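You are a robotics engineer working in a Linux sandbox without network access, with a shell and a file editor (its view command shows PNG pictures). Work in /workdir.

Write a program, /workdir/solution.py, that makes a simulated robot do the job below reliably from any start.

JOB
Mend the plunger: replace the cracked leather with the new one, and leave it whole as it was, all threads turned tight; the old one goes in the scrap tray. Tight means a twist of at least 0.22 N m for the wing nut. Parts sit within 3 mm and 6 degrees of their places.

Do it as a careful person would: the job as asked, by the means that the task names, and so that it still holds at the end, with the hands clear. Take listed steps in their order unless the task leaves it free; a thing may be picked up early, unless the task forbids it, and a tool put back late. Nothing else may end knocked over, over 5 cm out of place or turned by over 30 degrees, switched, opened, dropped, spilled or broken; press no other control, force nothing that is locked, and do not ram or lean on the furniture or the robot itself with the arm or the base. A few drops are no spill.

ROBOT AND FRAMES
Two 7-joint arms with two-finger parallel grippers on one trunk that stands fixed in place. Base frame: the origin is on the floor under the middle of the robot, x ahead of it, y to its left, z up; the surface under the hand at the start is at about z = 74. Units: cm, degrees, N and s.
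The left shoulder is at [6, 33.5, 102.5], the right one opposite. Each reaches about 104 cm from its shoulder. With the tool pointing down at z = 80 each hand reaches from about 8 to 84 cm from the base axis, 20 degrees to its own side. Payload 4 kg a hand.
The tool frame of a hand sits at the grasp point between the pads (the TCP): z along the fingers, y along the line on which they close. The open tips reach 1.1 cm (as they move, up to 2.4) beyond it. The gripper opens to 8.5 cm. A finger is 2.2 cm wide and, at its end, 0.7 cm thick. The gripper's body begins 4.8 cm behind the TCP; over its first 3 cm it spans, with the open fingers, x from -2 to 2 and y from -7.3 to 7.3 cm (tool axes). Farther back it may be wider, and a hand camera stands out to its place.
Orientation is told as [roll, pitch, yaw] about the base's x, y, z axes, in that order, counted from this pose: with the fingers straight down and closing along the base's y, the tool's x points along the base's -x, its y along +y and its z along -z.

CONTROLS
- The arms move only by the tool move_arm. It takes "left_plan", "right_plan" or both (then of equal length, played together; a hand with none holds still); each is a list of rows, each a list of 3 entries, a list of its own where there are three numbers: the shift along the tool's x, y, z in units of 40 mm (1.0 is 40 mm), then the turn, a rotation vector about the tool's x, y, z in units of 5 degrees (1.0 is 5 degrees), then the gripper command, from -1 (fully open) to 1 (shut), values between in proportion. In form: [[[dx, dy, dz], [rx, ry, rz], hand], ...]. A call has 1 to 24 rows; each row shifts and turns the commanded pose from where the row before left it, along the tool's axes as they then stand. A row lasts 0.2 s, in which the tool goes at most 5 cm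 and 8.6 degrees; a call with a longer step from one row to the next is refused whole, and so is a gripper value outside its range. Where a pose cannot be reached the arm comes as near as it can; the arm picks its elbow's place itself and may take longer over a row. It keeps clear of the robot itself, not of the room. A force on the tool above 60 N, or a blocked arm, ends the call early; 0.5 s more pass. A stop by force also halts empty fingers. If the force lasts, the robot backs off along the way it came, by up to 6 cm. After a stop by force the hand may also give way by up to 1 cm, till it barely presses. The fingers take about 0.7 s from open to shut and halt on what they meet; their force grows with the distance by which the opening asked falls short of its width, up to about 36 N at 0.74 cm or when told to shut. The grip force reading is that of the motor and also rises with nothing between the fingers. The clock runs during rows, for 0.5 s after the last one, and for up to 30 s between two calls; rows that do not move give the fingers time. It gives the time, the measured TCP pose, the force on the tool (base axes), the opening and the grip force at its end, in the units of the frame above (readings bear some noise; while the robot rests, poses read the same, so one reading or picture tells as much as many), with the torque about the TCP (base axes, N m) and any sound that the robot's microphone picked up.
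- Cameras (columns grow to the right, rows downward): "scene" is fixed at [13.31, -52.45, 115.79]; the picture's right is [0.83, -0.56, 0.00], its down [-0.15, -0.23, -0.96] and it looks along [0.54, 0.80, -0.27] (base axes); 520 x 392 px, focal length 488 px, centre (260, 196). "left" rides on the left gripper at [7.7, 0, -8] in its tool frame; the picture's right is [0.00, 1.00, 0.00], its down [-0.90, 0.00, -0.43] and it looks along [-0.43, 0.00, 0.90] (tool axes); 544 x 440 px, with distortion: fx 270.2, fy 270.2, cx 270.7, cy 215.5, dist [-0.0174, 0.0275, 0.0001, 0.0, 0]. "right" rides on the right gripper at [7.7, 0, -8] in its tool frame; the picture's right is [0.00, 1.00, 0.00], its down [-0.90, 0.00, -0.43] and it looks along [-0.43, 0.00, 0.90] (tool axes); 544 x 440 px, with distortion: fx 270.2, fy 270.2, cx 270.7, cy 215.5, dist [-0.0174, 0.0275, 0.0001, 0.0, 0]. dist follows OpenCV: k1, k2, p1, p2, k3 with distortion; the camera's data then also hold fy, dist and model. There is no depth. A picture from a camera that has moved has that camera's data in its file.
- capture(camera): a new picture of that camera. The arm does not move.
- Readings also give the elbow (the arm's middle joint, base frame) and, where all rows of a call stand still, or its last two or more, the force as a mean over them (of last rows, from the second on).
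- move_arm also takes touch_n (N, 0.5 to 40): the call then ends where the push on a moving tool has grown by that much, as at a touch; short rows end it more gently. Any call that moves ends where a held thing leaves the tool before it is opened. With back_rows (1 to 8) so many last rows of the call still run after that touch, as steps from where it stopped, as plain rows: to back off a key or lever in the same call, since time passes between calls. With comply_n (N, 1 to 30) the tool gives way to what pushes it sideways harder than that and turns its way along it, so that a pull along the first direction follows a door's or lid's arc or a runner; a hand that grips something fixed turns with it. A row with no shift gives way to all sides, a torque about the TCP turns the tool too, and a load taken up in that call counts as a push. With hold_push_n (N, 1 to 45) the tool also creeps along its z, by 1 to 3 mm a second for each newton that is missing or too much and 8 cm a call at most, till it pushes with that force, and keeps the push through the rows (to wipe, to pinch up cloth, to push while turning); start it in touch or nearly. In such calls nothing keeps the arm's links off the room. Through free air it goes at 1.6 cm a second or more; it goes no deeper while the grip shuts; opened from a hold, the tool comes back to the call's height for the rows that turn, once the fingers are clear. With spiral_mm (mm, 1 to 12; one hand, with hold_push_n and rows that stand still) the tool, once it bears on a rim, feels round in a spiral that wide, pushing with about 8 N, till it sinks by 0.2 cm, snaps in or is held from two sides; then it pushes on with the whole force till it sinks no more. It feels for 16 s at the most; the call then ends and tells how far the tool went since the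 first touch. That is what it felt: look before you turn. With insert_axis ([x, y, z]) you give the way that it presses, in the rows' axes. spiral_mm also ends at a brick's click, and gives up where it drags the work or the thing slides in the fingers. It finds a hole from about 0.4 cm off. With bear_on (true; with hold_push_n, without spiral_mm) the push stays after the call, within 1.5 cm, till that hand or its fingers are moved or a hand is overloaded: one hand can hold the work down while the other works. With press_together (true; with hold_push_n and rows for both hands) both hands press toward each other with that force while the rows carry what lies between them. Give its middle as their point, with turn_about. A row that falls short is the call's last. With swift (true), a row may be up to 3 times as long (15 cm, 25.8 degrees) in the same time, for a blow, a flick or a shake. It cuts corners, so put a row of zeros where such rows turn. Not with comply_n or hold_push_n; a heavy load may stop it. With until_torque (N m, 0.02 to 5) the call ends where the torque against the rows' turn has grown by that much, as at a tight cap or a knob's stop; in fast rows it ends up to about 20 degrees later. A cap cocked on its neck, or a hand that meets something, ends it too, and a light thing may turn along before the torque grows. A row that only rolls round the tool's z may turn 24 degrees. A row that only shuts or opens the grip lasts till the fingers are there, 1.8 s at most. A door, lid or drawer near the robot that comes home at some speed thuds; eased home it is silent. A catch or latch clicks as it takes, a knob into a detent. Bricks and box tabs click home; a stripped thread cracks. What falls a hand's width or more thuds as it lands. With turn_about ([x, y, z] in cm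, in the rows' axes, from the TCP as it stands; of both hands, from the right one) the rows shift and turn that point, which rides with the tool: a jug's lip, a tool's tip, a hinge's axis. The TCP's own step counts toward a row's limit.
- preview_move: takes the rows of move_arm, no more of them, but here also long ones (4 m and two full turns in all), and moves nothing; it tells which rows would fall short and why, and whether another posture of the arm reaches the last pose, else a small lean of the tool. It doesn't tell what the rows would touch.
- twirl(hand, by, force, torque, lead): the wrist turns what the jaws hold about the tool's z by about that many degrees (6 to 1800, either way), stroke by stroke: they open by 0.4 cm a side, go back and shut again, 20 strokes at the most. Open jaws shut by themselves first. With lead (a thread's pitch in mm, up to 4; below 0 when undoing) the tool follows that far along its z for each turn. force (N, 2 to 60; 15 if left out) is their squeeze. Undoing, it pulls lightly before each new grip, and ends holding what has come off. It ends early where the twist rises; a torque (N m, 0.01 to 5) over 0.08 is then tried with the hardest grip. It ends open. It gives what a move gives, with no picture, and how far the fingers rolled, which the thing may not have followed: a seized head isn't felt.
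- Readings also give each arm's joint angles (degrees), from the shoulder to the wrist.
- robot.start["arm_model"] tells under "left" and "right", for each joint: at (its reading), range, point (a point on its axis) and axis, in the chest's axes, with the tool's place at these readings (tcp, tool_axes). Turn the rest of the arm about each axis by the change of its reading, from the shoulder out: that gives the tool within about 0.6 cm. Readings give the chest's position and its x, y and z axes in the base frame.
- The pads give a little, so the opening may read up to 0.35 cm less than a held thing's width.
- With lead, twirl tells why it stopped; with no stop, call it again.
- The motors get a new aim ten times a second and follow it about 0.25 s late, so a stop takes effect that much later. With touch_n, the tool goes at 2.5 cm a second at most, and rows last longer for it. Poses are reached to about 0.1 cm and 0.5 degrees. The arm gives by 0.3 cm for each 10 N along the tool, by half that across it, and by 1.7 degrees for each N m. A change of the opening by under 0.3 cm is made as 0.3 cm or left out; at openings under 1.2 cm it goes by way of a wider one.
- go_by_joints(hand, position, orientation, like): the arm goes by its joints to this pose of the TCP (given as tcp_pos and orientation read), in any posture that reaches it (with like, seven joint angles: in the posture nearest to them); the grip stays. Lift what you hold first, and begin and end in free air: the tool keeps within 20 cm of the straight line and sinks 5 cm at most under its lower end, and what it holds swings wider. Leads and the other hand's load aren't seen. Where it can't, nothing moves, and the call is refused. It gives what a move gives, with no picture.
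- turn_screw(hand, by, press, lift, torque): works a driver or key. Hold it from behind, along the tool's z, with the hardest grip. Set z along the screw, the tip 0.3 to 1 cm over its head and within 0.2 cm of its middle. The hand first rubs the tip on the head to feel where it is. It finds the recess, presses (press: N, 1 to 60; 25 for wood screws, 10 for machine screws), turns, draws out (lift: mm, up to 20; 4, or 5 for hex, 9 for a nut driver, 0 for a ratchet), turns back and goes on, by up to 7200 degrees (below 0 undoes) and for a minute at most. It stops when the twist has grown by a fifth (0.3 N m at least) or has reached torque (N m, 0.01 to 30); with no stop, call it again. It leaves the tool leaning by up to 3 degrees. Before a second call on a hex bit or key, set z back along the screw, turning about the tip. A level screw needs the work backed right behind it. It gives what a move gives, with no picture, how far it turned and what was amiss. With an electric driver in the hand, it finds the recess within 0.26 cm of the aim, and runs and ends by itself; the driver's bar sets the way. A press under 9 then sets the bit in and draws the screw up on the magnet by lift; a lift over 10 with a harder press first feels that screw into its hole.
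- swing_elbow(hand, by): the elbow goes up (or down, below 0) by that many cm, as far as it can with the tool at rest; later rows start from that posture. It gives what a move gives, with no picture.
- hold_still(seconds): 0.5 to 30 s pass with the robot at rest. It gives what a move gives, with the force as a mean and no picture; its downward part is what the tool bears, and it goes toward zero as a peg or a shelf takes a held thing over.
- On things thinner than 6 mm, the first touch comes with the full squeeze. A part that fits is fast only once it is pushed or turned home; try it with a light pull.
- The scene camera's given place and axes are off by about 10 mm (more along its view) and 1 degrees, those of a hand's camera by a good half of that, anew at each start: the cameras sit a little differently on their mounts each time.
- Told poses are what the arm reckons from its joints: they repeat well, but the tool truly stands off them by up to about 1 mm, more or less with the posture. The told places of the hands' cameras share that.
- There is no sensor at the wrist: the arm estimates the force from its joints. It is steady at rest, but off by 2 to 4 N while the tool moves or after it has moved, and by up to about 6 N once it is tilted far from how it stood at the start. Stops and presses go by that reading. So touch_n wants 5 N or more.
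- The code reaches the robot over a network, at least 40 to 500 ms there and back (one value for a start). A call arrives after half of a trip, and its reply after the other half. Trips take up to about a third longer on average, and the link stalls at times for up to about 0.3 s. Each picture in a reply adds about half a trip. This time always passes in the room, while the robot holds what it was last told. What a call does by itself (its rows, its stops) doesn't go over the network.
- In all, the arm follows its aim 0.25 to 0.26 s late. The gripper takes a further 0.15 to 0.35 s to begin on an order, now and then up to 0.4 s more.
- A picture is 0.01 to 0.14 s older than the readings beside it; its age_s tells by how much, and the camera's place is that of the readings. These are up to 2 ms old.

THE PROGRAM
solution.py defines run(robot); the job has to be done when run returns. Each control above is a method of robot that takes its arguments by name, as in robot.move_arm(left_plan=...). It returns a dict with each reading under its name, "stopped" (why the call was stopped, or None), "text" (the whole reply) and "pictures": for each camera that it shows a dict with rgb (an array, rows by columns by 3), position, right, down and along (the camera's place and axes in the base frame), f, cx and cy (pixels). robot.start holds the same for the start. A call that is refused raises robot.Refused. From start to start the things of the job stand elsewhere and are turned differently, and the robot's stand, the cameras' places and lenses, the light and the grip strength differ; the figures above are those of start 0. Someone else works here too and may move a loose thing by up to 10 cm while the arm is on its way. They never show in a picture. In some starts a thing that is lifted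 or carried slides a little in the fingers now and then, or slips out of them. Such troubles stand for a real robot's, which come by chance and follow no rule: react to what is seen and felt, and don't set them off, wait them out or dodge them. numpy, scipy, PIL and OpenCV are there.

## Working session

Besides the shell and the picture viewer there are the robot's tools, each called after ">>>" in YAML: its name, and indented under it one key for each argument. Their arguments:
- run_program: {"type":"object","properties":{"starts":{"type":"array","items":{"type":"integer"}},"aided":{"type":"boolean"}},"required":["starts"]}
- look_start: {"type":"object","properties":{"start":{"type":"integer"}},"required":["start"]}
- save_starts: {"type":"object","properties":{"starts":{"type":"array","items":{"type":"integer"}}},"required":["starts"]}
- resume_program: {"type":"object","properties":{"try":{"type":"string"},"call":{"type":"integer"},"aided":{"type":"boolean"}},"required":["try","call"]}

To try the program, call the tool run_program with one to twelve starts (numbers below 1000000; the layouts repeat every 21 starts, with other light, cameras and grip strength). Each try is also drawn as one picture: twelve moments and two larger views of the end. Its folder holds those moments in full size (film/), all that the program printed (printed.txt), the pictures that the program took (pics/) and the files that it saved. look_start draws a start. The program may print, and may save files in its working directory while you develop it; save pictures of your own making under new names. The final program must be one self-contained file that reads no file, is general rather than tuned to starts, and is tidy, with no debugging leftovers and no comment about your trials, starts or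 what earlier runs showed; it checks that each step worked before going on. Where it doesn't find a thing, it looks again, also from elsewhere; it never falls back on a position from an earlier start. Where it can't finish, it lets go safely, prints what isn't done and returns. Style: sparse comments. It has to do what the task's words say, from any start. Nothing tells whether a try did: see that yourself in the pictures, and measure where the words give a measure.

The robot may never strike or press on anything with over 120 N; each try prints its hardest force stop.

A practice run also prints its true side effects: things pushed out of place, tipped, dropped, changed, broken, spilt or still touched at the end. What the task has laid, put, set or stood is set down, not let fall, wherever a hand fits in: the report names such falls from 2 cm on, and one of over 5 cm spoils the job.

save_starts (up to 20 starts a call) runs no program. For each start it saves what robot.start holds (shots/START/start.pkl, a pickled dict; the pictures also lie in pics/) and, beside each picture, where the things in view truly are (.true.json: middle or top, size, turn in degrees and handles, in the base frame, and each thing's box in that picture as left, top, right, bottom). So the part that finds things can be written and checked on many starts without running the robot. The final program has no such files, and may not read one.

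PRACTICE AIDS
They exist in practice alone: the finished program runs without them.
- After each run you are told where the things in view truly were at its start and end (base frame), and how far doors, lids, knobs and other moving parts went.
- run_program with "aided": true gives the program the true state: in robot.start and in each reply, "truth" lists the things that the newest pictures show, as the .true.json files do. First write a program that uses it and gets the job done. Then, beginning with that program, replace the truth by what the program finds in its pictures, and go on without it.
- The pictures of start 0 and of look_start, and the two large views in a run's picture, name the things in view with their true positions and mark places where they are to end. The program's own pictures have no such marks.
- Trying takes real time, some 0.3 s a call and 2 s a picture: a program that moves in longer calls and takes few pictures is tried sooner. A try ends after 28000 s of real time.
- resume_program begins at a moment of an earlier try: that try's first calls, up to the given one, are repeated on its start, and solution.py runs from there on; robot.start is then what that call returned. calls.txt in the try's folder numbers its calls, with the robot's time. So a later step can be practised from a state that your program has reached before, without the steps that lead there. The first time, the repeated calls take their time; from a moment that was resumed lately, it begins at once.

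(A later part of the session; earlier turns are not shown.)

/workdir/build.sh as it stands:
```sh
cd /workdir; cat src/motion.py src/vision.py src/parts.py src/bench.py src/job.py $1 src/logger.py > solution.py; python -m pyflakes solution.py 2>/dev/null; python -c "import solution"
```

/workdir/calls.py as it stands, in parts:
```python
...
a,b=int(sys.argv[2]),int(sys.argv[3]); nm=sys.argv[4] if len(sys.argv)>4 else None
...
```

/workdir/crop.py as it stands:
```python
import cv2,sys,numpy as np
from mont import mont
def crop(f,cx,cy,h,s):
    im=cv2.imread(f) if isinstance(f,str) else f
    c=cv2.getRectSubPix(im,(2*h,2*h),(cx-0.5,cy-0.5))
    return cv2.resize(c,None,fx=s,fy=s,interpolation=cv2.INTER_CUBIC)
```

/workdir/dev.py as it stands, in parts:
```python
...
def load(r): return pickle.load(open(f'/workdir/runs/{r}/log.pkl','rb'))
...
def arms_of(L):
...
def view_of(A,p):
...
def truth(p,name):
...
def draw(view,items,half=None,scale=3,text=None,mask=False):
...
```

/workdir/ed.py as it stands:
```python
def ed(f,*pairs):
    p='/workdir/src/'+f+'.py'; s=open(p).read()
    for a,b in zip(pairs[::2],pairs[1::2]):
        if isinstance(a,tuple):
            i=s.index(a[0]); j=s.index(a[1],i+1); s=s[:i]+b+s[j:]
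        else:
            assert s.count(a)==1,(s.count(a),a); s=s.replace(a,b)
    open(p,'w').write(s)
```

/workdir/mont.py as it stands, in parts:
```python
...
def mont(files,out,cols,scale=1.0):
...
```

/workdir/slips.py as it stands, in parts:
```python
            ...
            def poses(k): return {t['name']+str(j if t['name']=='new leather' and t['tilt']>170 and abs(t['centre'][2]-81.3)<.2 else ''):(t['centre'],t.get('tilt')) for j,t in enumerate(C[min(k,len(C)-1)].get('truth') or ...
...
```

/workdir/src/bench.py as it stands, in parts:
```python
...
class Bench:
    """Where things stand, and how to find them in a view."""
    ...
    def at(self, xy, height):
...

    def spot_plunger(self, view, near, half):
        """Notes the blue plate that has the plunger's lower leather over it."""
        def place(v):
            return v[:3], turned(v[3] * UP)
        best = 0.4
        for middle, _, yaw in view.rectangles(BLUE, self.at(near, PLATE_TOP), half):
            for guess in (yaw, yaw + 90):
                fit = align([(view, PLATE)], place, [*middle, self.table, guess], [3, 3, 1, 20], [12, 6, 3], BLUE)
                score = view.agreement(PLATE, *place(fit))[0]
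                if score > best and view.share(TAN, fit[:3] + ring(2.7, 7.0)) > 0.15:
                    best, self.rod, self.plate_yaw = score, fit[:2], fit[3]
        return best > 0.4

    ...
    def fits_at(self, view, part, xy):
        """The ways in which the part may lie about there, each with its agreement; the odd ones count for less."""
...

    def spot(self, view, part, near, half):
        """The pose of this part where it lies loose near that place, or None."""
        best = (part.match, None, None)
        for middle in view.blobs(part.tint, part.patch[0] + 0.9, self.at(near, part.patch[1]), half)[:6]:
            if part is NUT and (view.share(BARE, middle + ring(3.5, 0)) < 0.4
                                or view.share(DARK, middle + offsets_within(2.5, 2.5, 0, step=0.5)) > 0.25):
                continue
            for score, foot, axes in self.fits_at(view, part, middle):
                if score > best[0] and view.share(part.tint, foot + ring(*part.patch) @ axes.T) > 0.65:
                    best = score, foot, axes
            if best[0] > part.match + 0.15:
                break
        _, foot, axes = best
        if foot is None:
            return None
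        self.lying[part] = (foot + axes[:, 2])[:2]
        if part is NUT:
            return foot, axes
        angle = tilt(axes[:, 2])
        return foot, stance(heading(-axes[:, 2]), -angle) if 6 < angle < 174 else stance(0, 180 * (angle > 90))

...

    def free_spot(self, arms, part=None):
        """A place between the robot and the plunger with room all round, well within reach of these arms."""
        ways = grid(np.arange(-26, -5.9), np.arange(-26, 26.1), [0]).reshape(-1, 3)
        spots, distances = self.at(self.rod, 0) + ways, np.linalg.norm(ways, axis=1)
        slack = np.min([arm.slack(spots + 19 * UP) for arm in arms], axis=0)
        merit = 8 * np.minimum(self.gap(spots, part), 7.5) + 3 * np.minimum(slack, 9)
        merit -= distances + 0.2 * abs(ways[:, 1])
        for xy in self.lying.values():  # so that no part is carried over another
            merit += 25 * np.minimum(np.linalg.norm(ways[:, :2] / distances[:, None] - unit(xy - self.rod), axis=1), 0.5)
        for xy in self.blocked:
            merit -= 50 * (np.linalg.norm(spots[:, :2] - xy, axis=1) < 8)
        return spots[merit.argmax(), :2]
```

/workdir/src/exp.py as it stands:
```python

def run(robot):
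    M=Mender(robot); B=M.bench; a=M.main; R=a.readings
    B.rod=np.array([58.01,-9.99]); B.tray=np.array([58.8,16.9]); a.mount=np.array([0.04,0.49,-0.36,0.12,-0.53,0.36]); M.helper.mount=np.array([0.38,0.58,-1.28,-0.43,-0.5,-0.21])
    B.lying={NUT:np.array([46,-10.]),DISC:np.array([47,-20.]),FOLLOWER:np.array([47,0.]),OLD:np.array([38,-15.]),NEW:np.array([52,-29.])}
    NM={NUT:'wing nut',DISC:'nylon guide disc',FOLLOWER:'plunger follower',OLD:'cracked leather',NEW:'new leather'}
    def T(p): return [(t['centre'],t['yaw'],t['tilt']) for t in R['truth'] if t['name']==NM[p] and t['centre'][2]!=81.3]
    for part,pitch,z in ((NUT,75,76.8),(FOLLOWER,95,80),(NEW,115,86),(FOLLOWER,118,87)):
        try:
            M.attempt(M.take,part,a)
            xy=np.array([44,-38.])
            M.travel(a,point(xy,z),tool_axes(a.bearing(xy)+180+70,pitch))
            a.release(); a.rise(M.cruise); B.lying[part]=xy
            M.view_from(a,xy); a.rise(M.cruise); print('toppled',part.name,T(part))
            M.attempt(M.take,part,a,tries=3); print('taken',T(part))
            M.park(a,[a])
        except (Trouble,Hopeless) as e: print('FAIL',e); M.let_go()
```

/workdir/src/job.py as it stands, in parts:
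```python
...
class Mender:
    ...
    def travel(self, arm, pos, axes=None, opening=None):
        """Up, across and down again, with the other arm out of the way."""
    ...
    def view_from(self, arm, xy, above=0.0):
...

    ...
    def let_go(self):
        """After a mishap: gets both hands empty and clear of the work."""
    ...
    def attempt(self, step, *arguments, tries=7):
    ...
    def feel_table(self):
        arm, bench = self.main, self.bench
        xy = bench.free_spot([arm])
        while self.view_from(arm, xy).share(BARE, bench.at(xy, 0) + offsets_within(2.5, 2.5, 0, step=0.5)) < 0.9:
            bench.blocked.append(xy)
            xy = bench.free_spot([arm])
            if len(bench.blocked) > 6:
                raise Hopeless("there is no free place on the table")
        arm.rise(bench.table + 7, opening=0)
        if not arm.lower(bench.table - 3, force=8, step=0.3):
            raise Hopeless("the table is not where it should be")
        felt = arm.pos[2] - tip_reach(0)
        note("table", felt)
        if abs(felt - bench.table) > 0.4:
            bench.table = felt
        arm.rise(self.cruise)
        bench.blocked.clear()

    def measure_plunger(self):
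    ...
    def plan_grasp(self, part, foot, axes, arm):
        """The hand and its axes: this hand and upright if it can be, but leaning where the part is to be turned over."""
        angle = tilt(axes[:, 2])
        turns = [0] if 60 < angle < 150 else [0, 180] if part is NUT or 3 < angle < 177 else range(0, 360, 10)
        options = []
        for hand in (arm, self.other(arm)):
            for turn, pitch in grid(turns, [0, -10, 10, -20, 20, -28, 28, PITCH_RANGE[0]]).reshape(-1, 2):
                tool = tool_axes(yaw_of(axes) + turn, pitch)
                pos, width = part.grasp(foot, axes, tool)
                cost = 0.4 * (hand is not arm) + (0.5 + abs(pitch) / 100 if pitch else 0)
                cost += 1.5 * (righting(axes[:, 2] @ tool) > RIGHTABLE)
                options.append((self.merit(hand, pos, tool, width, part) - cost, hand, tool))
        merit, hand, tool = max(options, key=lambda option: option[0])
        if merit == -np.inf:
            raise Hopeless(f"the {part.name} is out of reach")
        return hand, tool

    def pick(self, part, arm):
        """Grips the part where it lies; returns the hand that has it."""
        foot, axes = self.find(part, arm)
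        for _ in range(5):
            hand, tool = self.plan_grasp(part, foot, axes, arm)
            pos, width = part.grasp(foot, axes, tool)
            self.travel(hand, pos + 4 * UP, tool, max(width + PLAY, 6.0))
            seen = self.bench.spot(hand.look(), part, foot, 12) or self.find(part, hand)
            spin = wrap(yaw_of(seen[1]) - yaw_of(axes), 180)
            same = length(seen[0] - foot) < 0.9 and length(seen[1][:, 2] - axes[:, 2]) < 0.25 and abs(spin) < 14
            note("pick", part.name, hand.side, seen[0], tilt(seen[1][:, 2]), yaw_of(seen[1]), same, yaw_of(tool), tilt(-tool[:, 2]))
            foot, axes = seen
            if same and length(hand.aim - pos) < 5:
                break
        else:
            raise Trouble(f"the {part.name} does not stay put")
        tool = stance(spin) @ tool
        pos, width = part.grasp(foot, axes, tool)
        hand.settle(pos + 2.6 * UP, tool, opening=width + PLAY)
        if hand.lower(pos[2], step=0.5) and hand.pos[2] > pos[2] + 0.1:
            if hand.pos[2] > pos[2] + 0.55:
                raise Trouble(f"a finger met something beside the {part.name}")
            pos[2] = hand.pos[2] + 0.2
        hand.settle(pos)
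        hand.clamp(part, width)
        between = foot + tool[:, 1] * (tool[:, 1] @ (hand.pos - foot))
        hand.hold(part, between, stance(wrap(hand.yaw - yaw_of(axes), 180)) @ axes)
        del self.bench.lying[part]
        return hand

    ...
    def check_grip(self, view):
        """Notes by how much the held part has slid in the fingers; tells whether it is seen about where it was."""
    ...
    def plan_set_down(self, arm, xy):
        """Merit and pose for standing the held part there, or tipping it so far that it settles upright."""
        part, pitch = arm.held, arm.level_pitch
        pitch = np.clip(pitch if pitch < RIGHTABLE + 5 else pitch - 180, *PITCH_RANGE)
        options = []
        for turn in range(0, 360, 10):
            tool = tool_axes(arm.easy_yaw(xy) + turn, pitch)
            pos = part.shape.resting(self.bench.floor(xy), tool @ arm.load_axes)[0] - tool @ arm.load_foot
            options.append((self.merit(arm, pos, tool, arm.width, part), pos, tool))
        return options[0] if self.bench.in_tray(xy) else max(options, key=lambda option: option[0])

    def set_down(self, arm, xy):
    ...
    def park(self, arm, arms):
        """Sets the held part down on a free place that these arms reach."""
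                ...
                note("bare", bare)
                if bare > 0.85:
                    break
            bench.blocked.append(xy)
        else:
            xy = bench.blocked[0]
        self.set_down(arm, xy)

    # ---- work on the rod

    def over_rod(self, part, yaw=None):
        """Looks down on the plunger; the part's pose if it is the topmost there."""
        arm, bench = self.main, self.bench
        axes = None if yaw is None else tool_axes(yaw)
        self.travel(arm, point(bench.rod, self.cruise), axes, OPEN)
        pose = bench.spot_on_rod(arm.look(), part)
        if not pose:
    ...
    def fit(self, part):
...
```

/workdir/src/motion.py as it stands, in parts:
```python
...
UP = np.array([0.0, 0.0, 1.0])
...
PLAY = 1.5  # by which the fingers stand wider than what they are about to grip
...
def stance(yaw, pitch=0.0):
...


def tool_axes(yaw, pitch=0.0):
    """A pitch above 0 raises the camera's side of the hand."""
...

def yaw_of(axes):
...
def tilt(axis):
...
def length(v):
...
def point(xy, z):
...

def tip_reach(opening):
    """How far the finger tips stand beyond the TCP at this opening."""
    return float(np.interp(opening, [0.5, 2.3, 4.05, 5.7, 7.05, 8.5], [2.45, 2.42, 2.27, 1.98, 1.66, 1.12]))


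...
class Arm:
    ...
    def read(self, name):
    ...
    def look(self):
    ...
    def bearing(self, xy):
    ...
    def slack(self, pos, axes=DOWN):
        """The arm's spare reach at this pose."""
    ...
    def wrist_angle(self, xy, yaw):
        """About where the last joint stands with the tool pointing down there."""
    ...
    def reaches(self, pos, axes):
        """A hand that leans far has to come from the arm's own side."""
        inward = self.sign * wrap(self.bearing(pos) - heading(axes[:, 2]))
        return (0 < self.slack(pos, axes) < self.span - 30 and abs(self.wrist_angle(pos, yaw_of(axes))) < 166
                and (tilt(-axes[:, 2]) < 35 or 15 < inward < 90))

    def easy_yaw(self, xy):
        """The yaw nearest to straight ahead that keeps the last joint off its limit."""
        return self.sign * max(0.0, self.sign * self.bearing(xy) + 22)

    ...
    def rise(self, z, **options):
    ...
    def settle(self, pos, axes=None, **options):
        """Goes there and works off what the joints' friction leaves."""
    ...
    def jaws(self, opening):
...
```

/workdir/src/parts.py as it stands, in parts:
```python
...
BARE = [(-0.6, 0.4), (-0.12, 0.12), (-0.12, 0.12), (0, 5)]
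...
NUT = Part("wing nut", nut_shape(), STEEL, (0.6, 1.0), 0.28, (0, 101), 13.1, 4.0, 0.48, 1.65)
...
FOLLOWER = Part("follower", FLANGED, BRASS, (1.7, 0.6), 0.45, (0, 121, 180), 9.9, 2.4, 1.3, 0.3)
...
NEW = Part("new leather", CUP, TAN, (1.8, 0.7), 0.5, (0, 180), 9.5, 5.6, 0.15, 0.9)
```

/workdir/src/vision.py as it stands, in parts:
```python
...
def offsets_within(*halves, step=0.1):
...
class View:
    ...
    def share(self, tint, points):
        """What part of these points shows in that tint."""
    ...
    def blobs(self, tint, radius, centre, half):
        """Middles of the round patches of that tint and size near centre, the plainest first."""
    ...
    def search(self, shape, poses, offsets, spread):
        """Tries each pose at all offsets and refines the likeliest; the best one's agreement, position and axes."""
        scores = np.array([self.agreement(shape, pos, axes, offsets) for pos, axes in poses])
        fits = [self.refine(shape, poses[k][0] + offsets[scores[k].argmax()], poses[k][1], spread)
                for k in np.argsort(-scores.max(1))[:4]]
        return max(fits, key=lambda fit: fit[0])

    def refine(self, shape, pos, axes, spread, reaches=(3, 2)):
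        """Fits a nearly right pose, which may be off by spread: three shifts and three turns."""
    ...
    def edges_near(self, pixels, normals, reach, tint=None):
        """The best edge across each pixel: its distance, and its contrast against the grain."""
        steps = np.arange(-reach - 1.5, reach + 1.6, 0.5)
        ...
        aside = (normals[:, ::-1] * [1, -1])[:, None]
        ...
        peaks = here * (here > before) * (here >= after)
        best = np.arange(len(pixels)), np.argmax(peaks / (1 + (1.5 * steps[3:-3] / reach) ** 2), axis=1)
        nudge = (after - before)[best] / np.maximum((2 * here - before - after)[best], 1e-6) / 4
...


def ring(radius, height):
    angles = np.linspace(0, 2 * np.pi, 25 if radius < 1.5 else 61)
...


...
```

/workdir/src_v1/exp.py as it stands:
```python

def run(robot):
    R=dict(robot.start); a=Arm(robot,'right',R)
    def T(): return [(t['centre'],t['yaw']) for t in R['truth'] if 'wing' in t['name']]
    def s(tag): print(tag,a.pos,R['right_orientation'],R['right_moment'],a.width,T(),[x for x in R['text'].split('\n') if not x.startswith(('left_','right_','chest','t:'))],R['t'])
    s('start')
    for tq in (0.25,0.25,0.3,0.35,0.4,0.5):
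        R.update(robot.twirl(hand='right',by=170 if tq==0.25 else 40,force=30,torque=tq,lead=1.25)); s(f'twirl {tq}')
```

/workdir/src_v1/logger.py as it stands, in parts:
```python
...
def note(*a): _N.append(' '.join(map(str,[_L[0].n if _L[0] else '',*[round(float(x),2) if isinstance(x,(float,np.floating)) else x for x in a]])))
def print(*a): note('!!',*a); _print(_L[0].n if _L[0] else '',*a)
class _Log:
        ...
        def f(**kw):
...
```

View /workdir/runs/025_start7/film.png

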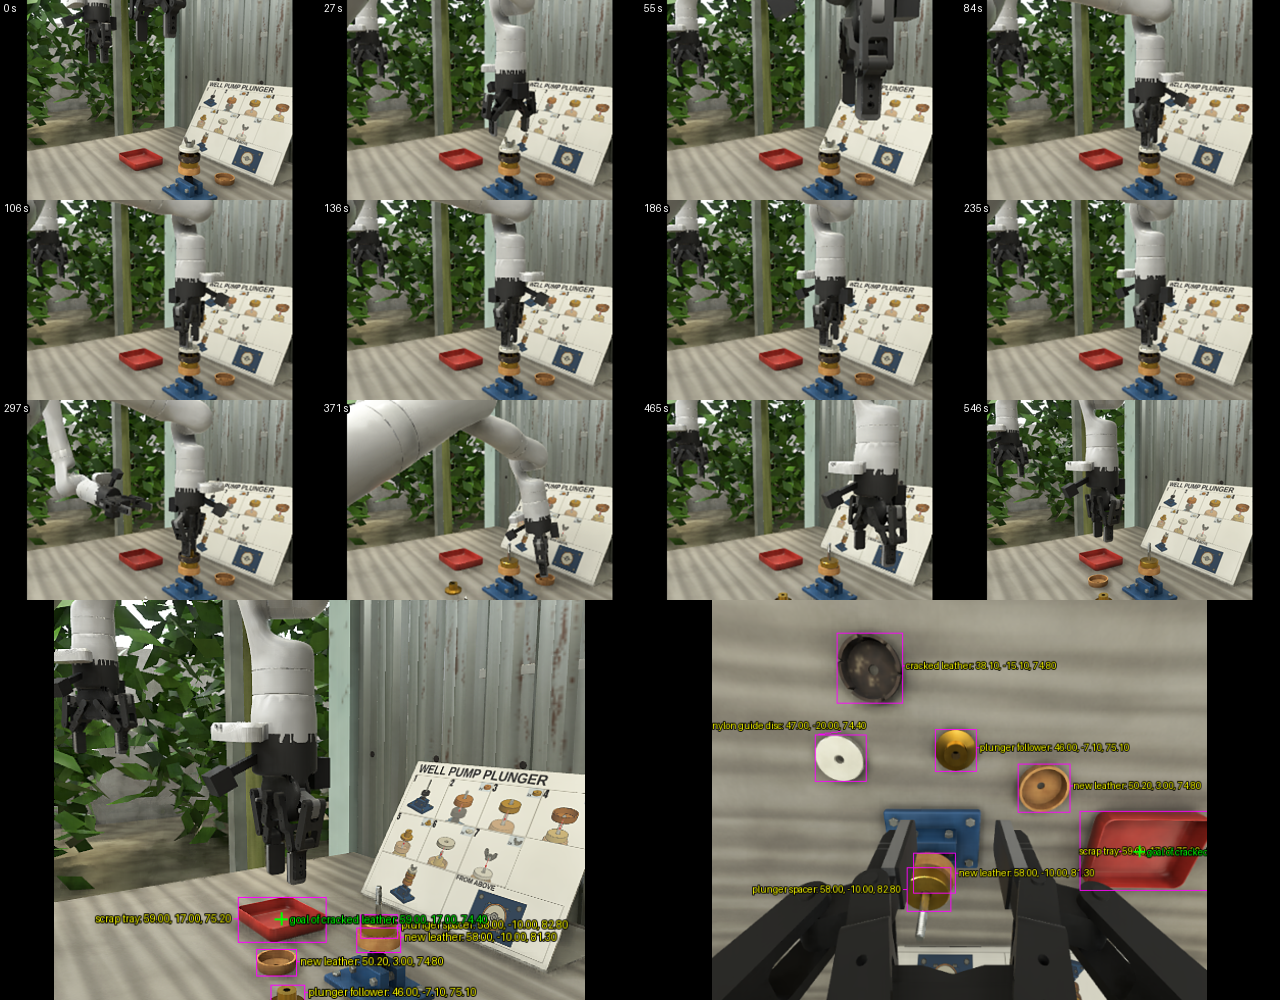

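```bash
cd /workdir && python - <<'E'
from ed import ed
ed('motion',
('        return (0 < self.slack','    def easy_yaw'),'''        slack = self.slack(pos, axes)
        if tilt(-axes[:, 2]) > 35:
            return 55 < inward < 105 and 0 < slack < self.span - 36
        return slack > 0 and abs(self.wrist_angle(pos, yaw_of(axes))) < 166

''')
ed('job',
('        bench.blocked.clear()\n        for _ in range(6):','    # ---- work on the rod'),'''        tried = []
        for _ in range(6):
            xy = bench.free_spot(arms, arm.held)
            bench.blocked.append(xy)
            merit = self.plan_set_down(arm, xy)[0]
            if merit > 0.3:
                self.travel(arm, point(xy, self.cruise))
                view = arm.look()
                self.check_grip(view)
                merit += 10 * view.share(BARE, bench.at(xy, 0) + offsets_within(3, 4, 0, step=0.5) @ stance(-arm.yaw))
            note("place", xy, merit)
            tried.append((merit, xy))
            if merit > 9.5:
                break
        self.set_down(arm, best(tried)[1])
        bench.blocked.clear()

''','max(options, key=lambda option: option[0])\n        if merit','best(options)\n        if merit','else max(options, key=lambda option: option[0])','else best(options)')
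ed('vision','''        fits = [self.refine(shape, poses[k][0] + offsets[scores[k].argmax()], poses[k][1], spread)
                for k in np.argsort(-scores.max(1))[:4]]
        return max(fits, key=lambda fit: fit[0])''','''        return best(self.refine(shape, poses[k][0] + offsets[scores[k].argmax()], poses[k][1], spread)
                    for k in np.argsort(-scores.max(1))[:4])''',
('        best = np.arange(len(pixels))','def ring'),'''        top = np.arange(len(pixels)), np.argmax(peaks / (1 + (1.5 * steps[3:-3] / reach) ** 2), axis=1)
        nudge = (after - before)[top] / np.maximum((2 * here - before - after)[top], 1e-6) / 4
        return steps[3:-3][top[1]] + np.clip(nudge, -0.25, 0.25), peaks[top]


''')
ed('motion','def tip_reach(','''def best(options):
    """Of tuples that begin with their score, the highest."""
    return max(options, key=lambda option: option[0])


def tip_reach(''')
ed('bench','        best = 0.4\n','        top = 0.4\n','score > best and','score > top and','best, self.rod, self.plate_yaw =','top, self.rod, self.plate_yaw =','return best > 0.4','return top > 0.4',
('        best = (part.match, None, None)','            if part is NUT and (view'),'''        fits = [(part.match, None, None)]
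        for middle in view.blobs(part.tint, part.patch[0] + 0.9, self.at(near, part.patch[1]), half)[:6]:
''',
('            for score, foot, axes in self.fits_at','        if foot is None'),'''            fits += [(score, foot, axes) for score, foot, axes in self.fits_at(view, part, middle)
                     if view.share(part.tint, foot + ring(*part.patch) @ axes.T) > 0.65]
            if best(fits)[0] > part.match + 0.15:
                break
        _, foot, axes = best(fits)
''')
s=open('src/exp.py').read()
i=s.index('    for part,pitch')
s=s[:i]+'''    for part,p0,p1 in ((NUT,0,75),(FOLLOWER,-45,60),(NEW,-45,75)):
        try:
            if p0: M.plan_grasp=lambda part,foot,axes,arm:(a,tool_axes(a.bearing(foot)+(75 if part is NEW else 20),p0))
            if part is FOLLOWER:
                del M.plan_grasp; M.attempt(M.take,part,a); M.set_down(a,np.array([50,-40.]))
                M.plan_grasp=lambda part,foot,axes,arm:(a,tool_axes(a.bearing(foot)+75,p0))
            M.pick(part,a); M.__dict__.pop('plan_grasp',0)
            xy=np.array([44,-38.])
            M.travel(a,point(xy,77.6),tool_axes(a.bearing(xy)+180+70,p1))
            a.jaws(8.5); a.rise(M.cruise); B.lying[part]=xy
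        except (Trouble,Hopeless) as e: print('FAIL0',e); M.let_go()
        try:
            M.view_from(a,B.lying[part]); a.rise(M.cruise); print('toppled',part.name,T(part))
            M.attempt(M.take,part,a,tries=3); print('taken',T(part))
            M.park(a,[a])
        except (Trouble,Hopeless) as e: print('FAIL',e); M.let_go()
'''
open('src/exp.py','w').write(s)
E
sh build.sh src/exp.py
```

```text
(no output)
```

>>> resume_program:
  try: "024_start7"
  call: 222
  aided: true

```text
start 7: the program ran to its end; ended at 1181 s after 323 calls; force stops 0; side effects: none; picture: runs/026_start7/film.png
truly, at the start (base frame, cm): new leather middle [58.0, -10.0, 81.3], turned -90.0 degrees; plunger spacer middle [58.0, -10.0, 82.8], turned -90.0 degrees; new leather middle [71.5, -9.9, 74.8], turned -33.0 degrees; plunger follower middle [58.0, -10.0, 85.0], turned -90.0 degrees; nylon guide disc middle [58.0, -10.0, 86.6], turned -90.0 degrees; wing nut middle [58.0, -10.0, 88.2], turned -90.0 degrees; cracked leather middle [58.0, -10.0, 84.3], turned -90.0 degrees; scrap top [59.0, 17.0, 74.4], turned -90.0 degrees; scrap tray middle [59.0, 17.0, 75.2], turned -90.0 degrees
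truly, at the end (base frame, cm): new leather middle [58.0, -10.0, 81.3], turned -90.0 degrees; plunger spacer middle [58.0, -10.0, 82.8], turned -90.0 degrees; new leather middle [44.4, -36.9, 76.5], turned 142.0 degrees; plunger follower middle [44.0, -37.6, 75.6], turned -20.0 degrees; nylon guide disc middle [47.0, -20.0, 74.4], turned -94.0 degrees; wing nut middle [46.0, -9.0, 75.1], turned 90.0 degrees; cracked leather middle [38.1, -15.1, 74.8], turned -90.0 degrees; scrap top [59.0, 17.0, 74.4], turned -90.0 degrees; scrap tray middle [59.0, 17.0, 75.2], turned -90.0 degrees
17 toppled wing nut [([46.2, -35.0, 75.1], -29.0, 0)]
30 taken [([51.7, -39.9, 75.2], -15.0, 0)]
70 toppled follower [([43.3, -38.6, 75.1], -17.0, 180)]
83 Setback: the follower slipped out of the fingers.
128 Setback: the follower does not stay put.
170 Setback: the follower does not stay put.
170 FAIL it went wrong too often
189 toppled new leather [([44.4, -36.9, 76.5], 142.0, 137)]
231 Setback: the new leather does not stay put.
273 Setback: the new leather does not stay put.
323 Setback: the new leather does not stay put.
323 FAIL it went wrong too often
```

```bash
cd /workdir && cat runs/026_start7/notes.txt | cut -c1-170; grep -c leant runs/026_start7/log.pkl
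```

```text
4 pick wing nut right [45.96 -9.98 74.  ] 0.0 0.53 True 0.4 0.0
17 !! toppled wing nut [([46.2, -35.0, 75.1], -29.0, 0)]
22 pick wing nut right [ 51.7  -39.87  74.  ] 0.0 76.08 False -117.33 0.0
26 pick wing nut right [ 51.67 -39.89  74.  ] 0.0 74.71 True -103.92 0.0
30 !! taken [([51.7, -39.9, 75.2], -15.0, 0)]
33 grip wing nut 0.55 0.62 [ 0.07 -0.07 -0.06] [ 0.02 -0.    0.01] -0.65
33 place [46.01 -8.99] 11.0
35 down wing nut [46.01 -8.99] -0.03 -0.04 0.1 0.1
41 pick follower right [47.05 -0.06 74.  ] 0.0 0.0 True 0.0 0.0
49 down follower [ 50. -40.] -0.01 -30.34 0.1 0.1
57 pick follower right [ 50.12 -39.87  74.  ] 0.0 0.0 True 66.64 45.0
70 !! toppled follower [([43.3, -38.6, 75.1], -17.0, 180)]
76 pick follower right [ 43.32 -38.49  76.11] 180.0 0.0 True 90.0 45.0
82 place [49.01  2.01] -0.82
82 place [41.01  1.01] -1.55
82 place [45.01  9.01] 0.28
83 !! Setback: the follower slipped out of the fingers.
96 pick follower right [ 44.56 -36.06  76.2 ] 121.0 70.75 True 70.88 0.0
104 pick follower right [ 44.55 -36.05  76.2 ] 121.0 71.74 True 70.75 0.0
112 pick follower right [ 44.58 -36.04  76.2 ] 121.0 71.32 True 71.74 0.0
120 pick follower right [ 44.56 -36.05  76.2 ] 121.0 71.12 True 71.32 0.0
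128 pick follower right [ 44.55 -36.07  76.2 ] 121.0 70.99 True 71.12 0.0
128 !! Setback: the follower does not stay put.
138 pick follower right [ 44.56 -36.08  76.2 ] 121.0 70.43 True 70.99 0.0
146 pick follower right [ 44.59 -36.07  76.2 ] 121.0 71.74 True 70.43 0.0
154 pick follower right [ 44.57 -36.07  76.2 ] 121.0 70.97 True 71.74 0.0
162 pick follower right [ 44.55 -36.05  76.2 ] 121.0 71.13 True 70.97 0.0
170 pick follower right [ 44.56 -36.08  76.2 ] 121.0 70.7 True 71.13 0.0
170 !! Setback: the follower does not stay put.
170 !! FAIL it went wrong too often
176 pick new leather right [ 51.96 -28.83  73.96] 0.0 0.0 True 80.69 45.0
189 !! toppled new leather [([44.4, -36.9, 76.5], 142.0, 137)]
199 pick new leather right [ 44.78 -36.51  76.65] 137.21 57.33 True 57.72 10.0
207 pick new leather right [ 44.76 -36.48  76.71] 138.63 57.2 True 57.33 10.0
215 pick new leather right [ 44.77 -36.51  76.77] 139.22 57.77 True 57.2 10.0
223 pick new leather right [ 44.74 -36.53  76.67] 136.96 57.84 True 57.77 10.0
231 pick new leather right [ 44.76 -36.51  76.67] 137.84 57.52 True 57.84 0.0
231 !! Setback: the new leather does not stay put.
241 pick new leather right [ 44.74 -36.5   76.7 ] 137.2 57.53 True 57.63 10.0
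249 pick new leather right [ 44.77 -36.48  76.78] 139.84 56.88 True 57.53 10.0
257 pick new leather right [ 44.76 -36.52  76.64] 136.95 58.1 True 56.88 10.0
265 pick new leather right [ 44.77 -36.5   76.66] 137.03 57.6 True 58.1 0.0
273 pick new leather right [ 44.74 -36.5   76.78] 139.2 57.78 True 57.6 10.0
273 !! Setback: the new leather does not stay put.
289 pick new leather right [ 44.66 -37.06  76.11] 151.72 146.16 False 57.02 10.0
297 pick new leather right [ 44.74 -36.52  76.67] 137.16 57.71 False 146.16 20.0
305 pick new leather right [ 44.77 -36.51  76.65] 137.18 57.74 True 57.71 10.0
315 pick new leather right [ 44.94 -36.62  76.57] 137.38 59.06 True 57.74 10.0
323 pick new leather right [ 44.76 -36.51  76.65] 137.31 57.49 True 59.06 10.0
323 !! Setback: the new leather does not stay put.
323 !! FAIL it went wrong too often
0
```

```bash
cd /workdir && python calls.py 026_start7 77 90 follower | cut -c1-250; cat > t8.py <<'E'
from dev import *
L=load('026_start7'); A=arms_of(L); ims=[]
print([(p['n'],p['now']['right_tcp_pos'][2]) for p in L['pics'] if 70<p['n']<100 or 188<p['n']<202])
for p in L['pics']:
    if 74<p['n']<97 or 190<p['n']<200:
        part,nm=(FOLLOWER,'plunger follower') if p['n']<180 else (NEW,'new leather')
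        v=view_of(A,p); B=Bench(); B.rod=np.array([58,-10.]); t=truth(p,nm); c=np.array(t['centre'])
        F=list(B.fits_at(v,part,c)); f=best(F)
        print(p['n'],np.array([x[0] for x in F]),v.share(part.tint,f[1]+ring(*part.patch)@f[2].T),(v.blobs(part.tint,2.6,B.at(c,.6),24)-c)[:3,:2].round(1).tolist())
        ims.append(draw(v,[(part.shape,f[1],f[2])],half=90,scale=2,text=str(p['n'])))
mont(ims,'v/a.png',5)
E
python t8.py
```

```text
77 540.2 r pick/settle/go [43.28, -39.43, 79.38] [0.0, -44.9, 90.2] F [-0.7, -0.1, -0.5] w 6.05  ([43.3, -38.6, 75.1], -17.0, 180)
78 541.2 r pick/settle/go [43.35, -39.48, 79.39] [0.0, -44.9, 90.2] F [-1.2, -0.3, -0.8] w 6.05  ([43.3, -38.6, 75.1], -17.0, 180)
79 543.0 r pick/lower/feel [43.37, -39.48, 76.79] [0.0, -44.9, 90.2] F [0.2, -1.5, -0.4] w 6.05  ([43.3, -38.6, 75.1], -17.0, 180)
80 544.0 r pick/settle/go [43.38, -39.49, 76.82] [0.0, -44.9, 90.2] F [0.2, -1.5, -0.5] w 6.05  ([43.3, -38.6, 75.1], -17.0, 180)
81 545.0 r pick/settle/go [43.37, -39.48, 76.82] [0.0, -44.9, 90.2] F [0.2, -1.6, -0.5] w 6.05  ([43.3, -38.6, 75.1], -17.0, 180)
82 546.8 r pick/clamp/jaws [43.37, -39.49, 76.83] [-0.1, -44.9, 90.2] F [0.1, -1.5, 2.3] w 4.54  ([43.3, -38.6, 75.2], -17.0, 180)
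83 548.0 r travel/rise/go [43.28, -39.5, 88.77] [-0.3, -44.5, 90.0] F [-0.4, -1.0, -1.4] w 2.99  stopped in row 4 (right hand): the held thing left the tool; the commanded pose is now the ([44.3, -36.9, 75.6], -16.0, 122)
84 549.4 r let_go/release/jaws [43.28, -39.49, 88.77] [-0.2, -44.7, 90.0] F [-0.5, -1.5, -1.2] w 4.72  ([44.3, -36.9, 75.6], -16.0, 122)
85 550.6 r let_go/rise/go [43.26, -39.51, 92.61] [-0.3, -44.5, 90.1] F [0.5, -0.7, -1.4] w 4.72  ([44.3, -36.9, 75.6], -16.0, 122)
86 556.0 r view_from/travel/go [43.27, -39.51, 92.59] [-0.1, -15.0, -110.8] F [0.4, -0.4, -1.4] w 8.53  ([44.3, -36.9, 75.6], -16.0, 122)
87 559.2 r view_from/travel/go [43.31, -39.54, 92.59] [0.1, 0.1, -31.1] F [0.6, -1.9, -1.8] w 8.53  ([44.3, -36.9, 75.6], -16.0, 122)
89 566.1 r pick/travel/go [44.19, -37.15, 92.59] [0.1, -0.1, 140.9] F [-1.8, -2.0, 0.0] w 6.12  ([44.3, -36.9, 75.6], -16.0, 122)
90 568.7 r pick/travel/go [44.51, -36.34, 92.53] [0.0, 0.1, 70.7] F [1.0, -1.3, 0.1] w 6.12  ([44.3, -36.9, 75.6], -16.0, 122)
[(72, 92.57), (76, 80.91), (88, 92.59), (92, 81.41), (96, 92.55), (191, 92.51), (195, 81.16), (199, 92.47)]
76 [0.21 0.06 0.27 0.2  0.72 0.67 0.06 0.14] 0.6449795365333557 [[-0.2, 0.6]]
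88 [0.34 0.14 0.66 0.61 0.34 0.24 0.28 0.36] 1.0 [[0.5, 0.3]]
92 [0.21 0.04 0.48 0.48 0.33 0.23 0.11 0.24] 0.5425364971160889 [[0.3, 0.6]]
96 [0.36 0.18 0.7  0.64 0.34 0.33 0.37 0.33] 0.9735207557678223 [[0.5, 0.1]]
191 [0.43 0.29 0.42 0.33 0.29 0.61] 1.0 [[0.3, -0.4]]
195 [0.23 0.1  0.16 0.07 0.11 0.11] 0.5316822528839111 [[0.6, 1.1]]
199 [0.43 0.31 0.39 0.34 0.3  0.62] 1.0 [[0.3, -0.4]]
```

View /workdir/v/a.png

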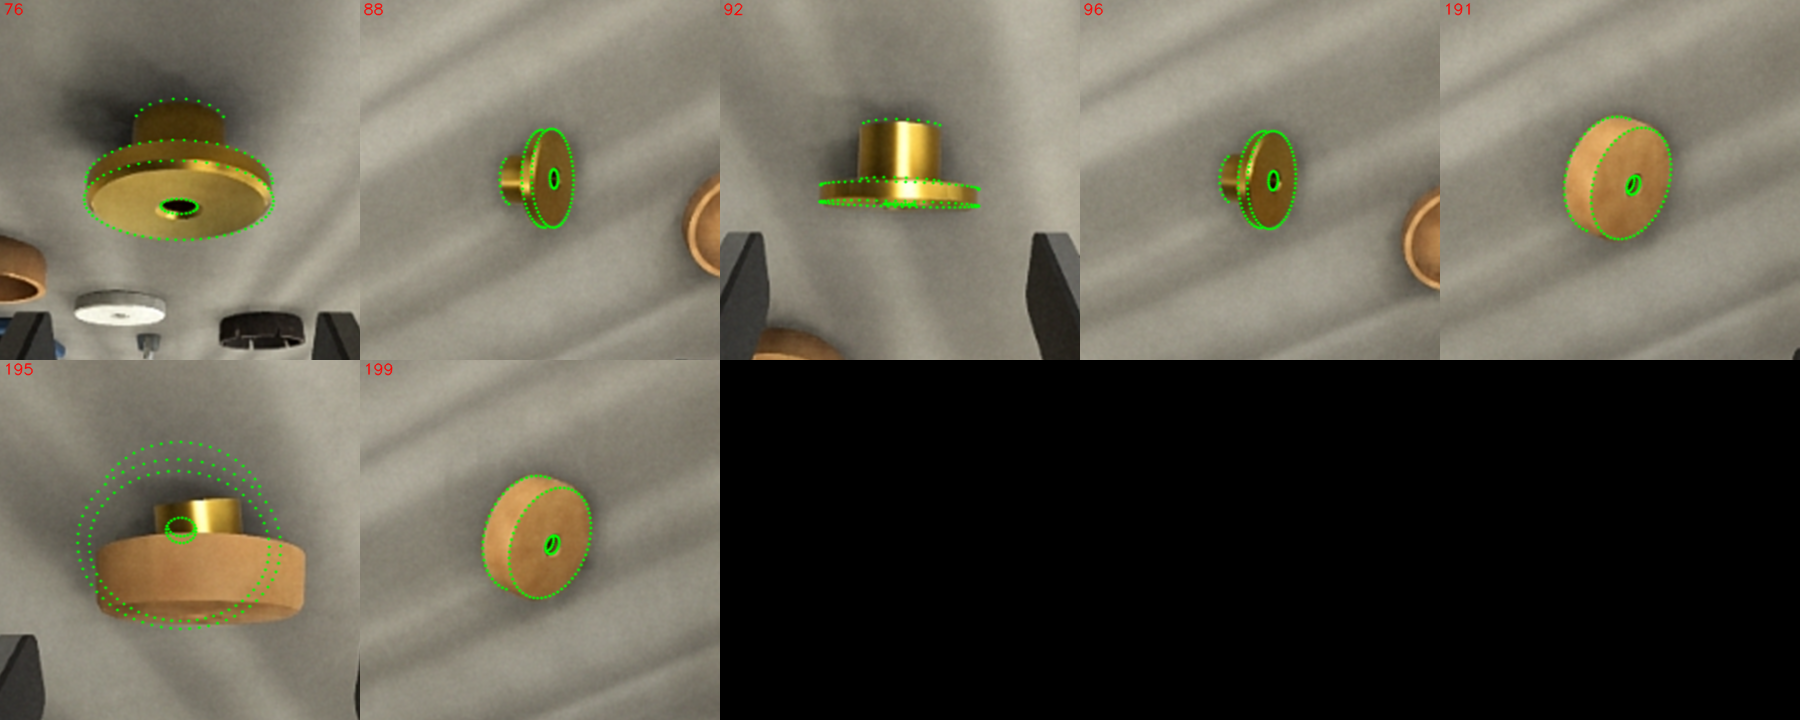

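```bash
cd /workdir && python - <<'E'
from ed import ed
ed('bench',
('    def spot(self','        for middle in view.blobs'),'''    def spot(self, view, part, near, half, last=None):
        """The pose of this part where it lies loose near that place, or None; last is how it was seen before."""
        fits = [(part.match, None, None)]
        if last and 3 < tilt(last[1][:, 2]) < 177:
            fits.append(view.refine(part.shape, *last, [0.4, 0.4, 0.3, 4, 4, 4], [6, 4, 2]))
''','@ axes.T) > 0.65]','@ axes.T) > 0.45]',
'def free_spot(self, arms, part=None):','def free_spot(self, arms, part=None, aside=0.0):',
'0.2 * abs(ways[:, 1])','0.2 * abs(ways[:, 1]) - aside * ways[:, 1]',
'''well within reach of these arms."""''','''well within reach of these arms.

        aside draws it to the left, or to the right if below 0.
        """''')
ed('job','spot(hand.look(), part, foot, 12)','spot(hand.look(), part, foot, 12, (foot, axes))',
'if same and length(hand.aim - pos) < 5:','if same:',
'        hand.settle(pos + 2.6 * UP, tool, opening=width + PLAY)\n','        self.travel(hand, pos + 2.6 * UP, tool, width + PLAY)\n',
'xy = bench.free_spot(arms, arm.held)\n','xy = bench.free_spot(arms, arm.held, 2 * arm.sign * (arm.level_pitch > 35))\n')
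s=open('src/exp.py').read()
s=s.replace("((NUT,0,75),(FOLLOWER,-45,60),(NEW,-45,75))","((NUT,-28,75),(FOLLOWER,-45,60),(FOLLOWER,-10,75),(NEW,-45,75))").replace("(75 if part is NEW else 20),p0))","75 if part is NEW else yaw_of(axes),p0))")
open('src/exp.py','w').write(s)
E
sh build.sh src/exp.py
```

```text
(no output)
```

>>> resume_program:
  try: "024_start7"
  call: 222
  aided: true

```text
start 7: the program ran to its end; ended at 912 s after 253 calls; force stops 0; side effects: none; picture: runs/027_start7/film.png
truly, at the start (base frame, cm): new leather middle [58.0, -10.0, 81.3], turned -90.0 degrees; plunger spacer middle [58.0, -10.0, 82.8], turned -90.0 degrees; new leather middle [71.5, -9.9, 74.8], turned -33.0 degrees; plunger follower middle [58.0, -10.0, 85.0], turned -90.0 degrees; nylon guide disc middle [58.0, -10.0, 86.6], turned -90.0 degrees; wing nut middle [58.0, -10.0, 88.2], turned -90.0 degrees; cracked leather middle [58.0, -10.0, 84.3], turned -90.0 degrees; scrap top [59.0, 17.0, 74.4], turned -90.0 degrees; scrap tray middle [59.0, 17.0, 75.2], turned -90.0 degrees
truly, at the end (base frame, cm): new leather middle [58.0, -10.0, 81.3], turned -90.0 degrees; plunger spacer middle [58.0, -10.0, 82.8], turned -90.0 degrees; new leather middle [51.9, -28.9, 74.8], turned 4.0 degrees; plunger follower middle [46.0, -7.0, 75.1], turned 169.0 degrees; nylon guide disc middle [47.0, -20.0, 74.4], turned -94.0 degrees; cracked leather middle [38.1, -15.1, 74.8], turned -90.0 degrees; scrap top [59.0, 17.0, 74.4], turned -90.0 degrees; scrap tray middle [59.0, 17.0, 75.2], turned -90.0 degrees
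18 toppled wing nut [([44.1, -37.6, 74.7], -32.0, 101)]
34 Setback: the wing nut slipped out of the fingers.
65 Setback: the wing nut does not stay put.
87 Setback: the wing nut does not stay put.
87 FAIL it went wrong too often
122 toppled follower [([45.3, -41.3, 75.1], 6.0, 180)]
158 taken [([36.8, -38.4, 75.2], -121.0, 0)]
163 FAIL the follower slipped out of the fingers
202 FAIL0 the right arm did not get to [ 44.  -38.   92.6]: out of reach
212 toppled follower [([49.0, 2.1, 75.1], 169.0, 0)]
220 taken [([49.0, 2.1, 75.1], 169.0, 0)]
232 FAIL0 the right arm did not get to [ 51.8 -29.8  92.6]: out of reach
236 toppled new leather [([51.9, -28.9, 74.8], 4.0, 0)]
241 Setback: the right arm did not get to [ 51.8 -29.8  92.6]: out of reach.
247 Setback: the right arm did not get to [ 51.7 -29.8  92.6]: out of reach.
253 Setback: the right arm did not get to [ 51.8 -29.8  92.6]: out of reach.
253 FAIL it went wrong too often
```

```bash
cd /workdir && cat runs/027_start7/notes.txt | cut -c1-170; grep -c leant runs/027_start7/log.pkl
```

```text
5 pick wing nut right [45.97 -9.94 74.  ] 0.0 0.31 True 0.4 28.0
18 !! toppled wing nut [([44.1, -37.6, 74.7], -32.0, 101)]
24 pick wing nut right [ 44.81 -36.6   74.94] 102.45 57.86 True 57.68 0.0
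33 grip wing nut 0.75 0.76 [ 0.08 -0.08 -0.09] [ 0. -0. -0.] 3.13
33 place [ 44.01 -35.99] 10.94
34 !! Setback: the wing nut slipped out of the fingers.
42 pick wing nut right [ 44.43 -18.33  74.99] 101.0 149.05 False 2.84 0.0
50 pick wing nut right [ 53.99 -39.23  74.99] 101.0 21.23 False 149.05 0.0
58 pick wing nut right [ 51.42 -39.85  74.  ] 0.0 57.57 False 21.23 0.0
61 pick wing nut right [ 51.19 -39.89  74.  ] 0.0 27.23 False -122.43 0.0
65 pick wing nut right [ 50.57 -39.77  74.  ] 0.0 133.8 False -152.77 0.0
65 !! Setback: the wing nut does not stay put.
71 pick wing nut right [ 51.17 -39.89  74.  ] 0.0 28.37 False -121.91 0.0
75 pick wing nut right [ 50.64 -39.92  74.  ] 0.0 130.75 False -151.63 0.0
79 pick wing nut right [ 51.99 -40.37  74.  ] 0.0 56.32 False -49.25 0.0
83 pick wing nut right [ 51.24 -39.92  74.  ] 0.0 28.52 False -123.68 0.0
87 pick wing nut right [ 54.84 -30.5   74.  ] 0.0 6.31 False -151.48 0.0
87 !! Setback: the wing nut does not stay put.
87 !! FAIL it went wrong too often
92 pick follower right [47.03 -0.07 74.  ] 0.0 0.0 True 0.0 0.0
100 down follower [ 50. -40.] 2.88 -30.38 0.0 0.0
108 pick follower right [ 50.37 -39.47  75.75] 141.27 -168.71 True 67.33 45.0
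122 !! toppled follower [([45.3, -41.3, 75.1], 6.0, 180)]
132 pick follower right [ 45.21 -41.29  76.27] 180.0 0.0 False 138.81 0.0
136 pick follower right [ 45.35 -41.44  76.27] 180.0 0.0 True 90.0 45.0
144 grip follower 0.63 0.78 [-0.45 -0.01  1.01] [-0.2  0.   0.7] -3.69
144 place [ 36.01 -35.99] 10.94
147 down follower [ 36.01 -35.99] 0.09 -86.7 75.0 131.41
154 pick follower right [ 36.82 -38.4   74.  ] 0.0 0.0 True -30.0 0.0
158 !! taken [([36.8, -38.4, 75.2], -121.0, 0)]
161 grip follower 0.82 0.82 [-0.03 -0.04  0.03] [-0.01  0.   -0.01] -1.32
161 place [46.01 -6.99] 11.0
163 !! FAIL the follower slipped out of the fingers
168 pick follower right [45.52  0.29 74.  ] 0.0 0.0 False 0.0 0.0
172 pick follower right [45.55  0.28 74.  ] 0.0 0.0 True 0.0 0.0
183 down follower [ 50. -40.] -0.01 -30.36 0.0 0.0
191 pick follower right [ 49.93 -39.95  74.  ] 0.0 0.0 True 66.69 10.0
202 !! FAIL0 the right arm did not get to [ 44.  -38.   92.6]: out of reach
205 grip follower 0.91 0.91 [-0.14 -0.03  0.04] [-0.08  0.   -0.05] -0.66
205 place [49.01  2.01] 11.0
207 down follower [49.01  2.01] 0.03 -0.02 10.0 -10.0
212 !! toppled follower [([49.0, 2.1, 75.1], 169.0, 0)]
216 pick follower right [49.02  2.1  74.  ] 0.0 0.0 True 0.0 0.0
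220 !! taken [([49.0, 2.1, 75.1], 169.0, 0)]
223 grip follower 0.79 0.79 [-0.05 -0.01  0.01] [-0.04  0.   -0.02] -1.2
223 place [46.01 -6.99] 11.0
225 down follower [46.01 -6.99] -0.0 0.0 0.0 0.0
232 !! FAIL0 the right arm did not get to [ 51.8 -29.8  92.6]: out of reach
236 !! toppled new leather [([51.9, -28.9, 74.8], 4.0, 0)]
241 !! Setback: the right arm did not get to [ 51.8 -29.8  92.6]: out of reach.
247 !! Setback: the right arm did not get to [ 51.7 -29.8  92.6]: out of reach.
253 !! Setback: the right arm did not get to [ 51.8 -29.8  92.6]: out of reach.
253 !! FAIL it went wrong too often
0
```

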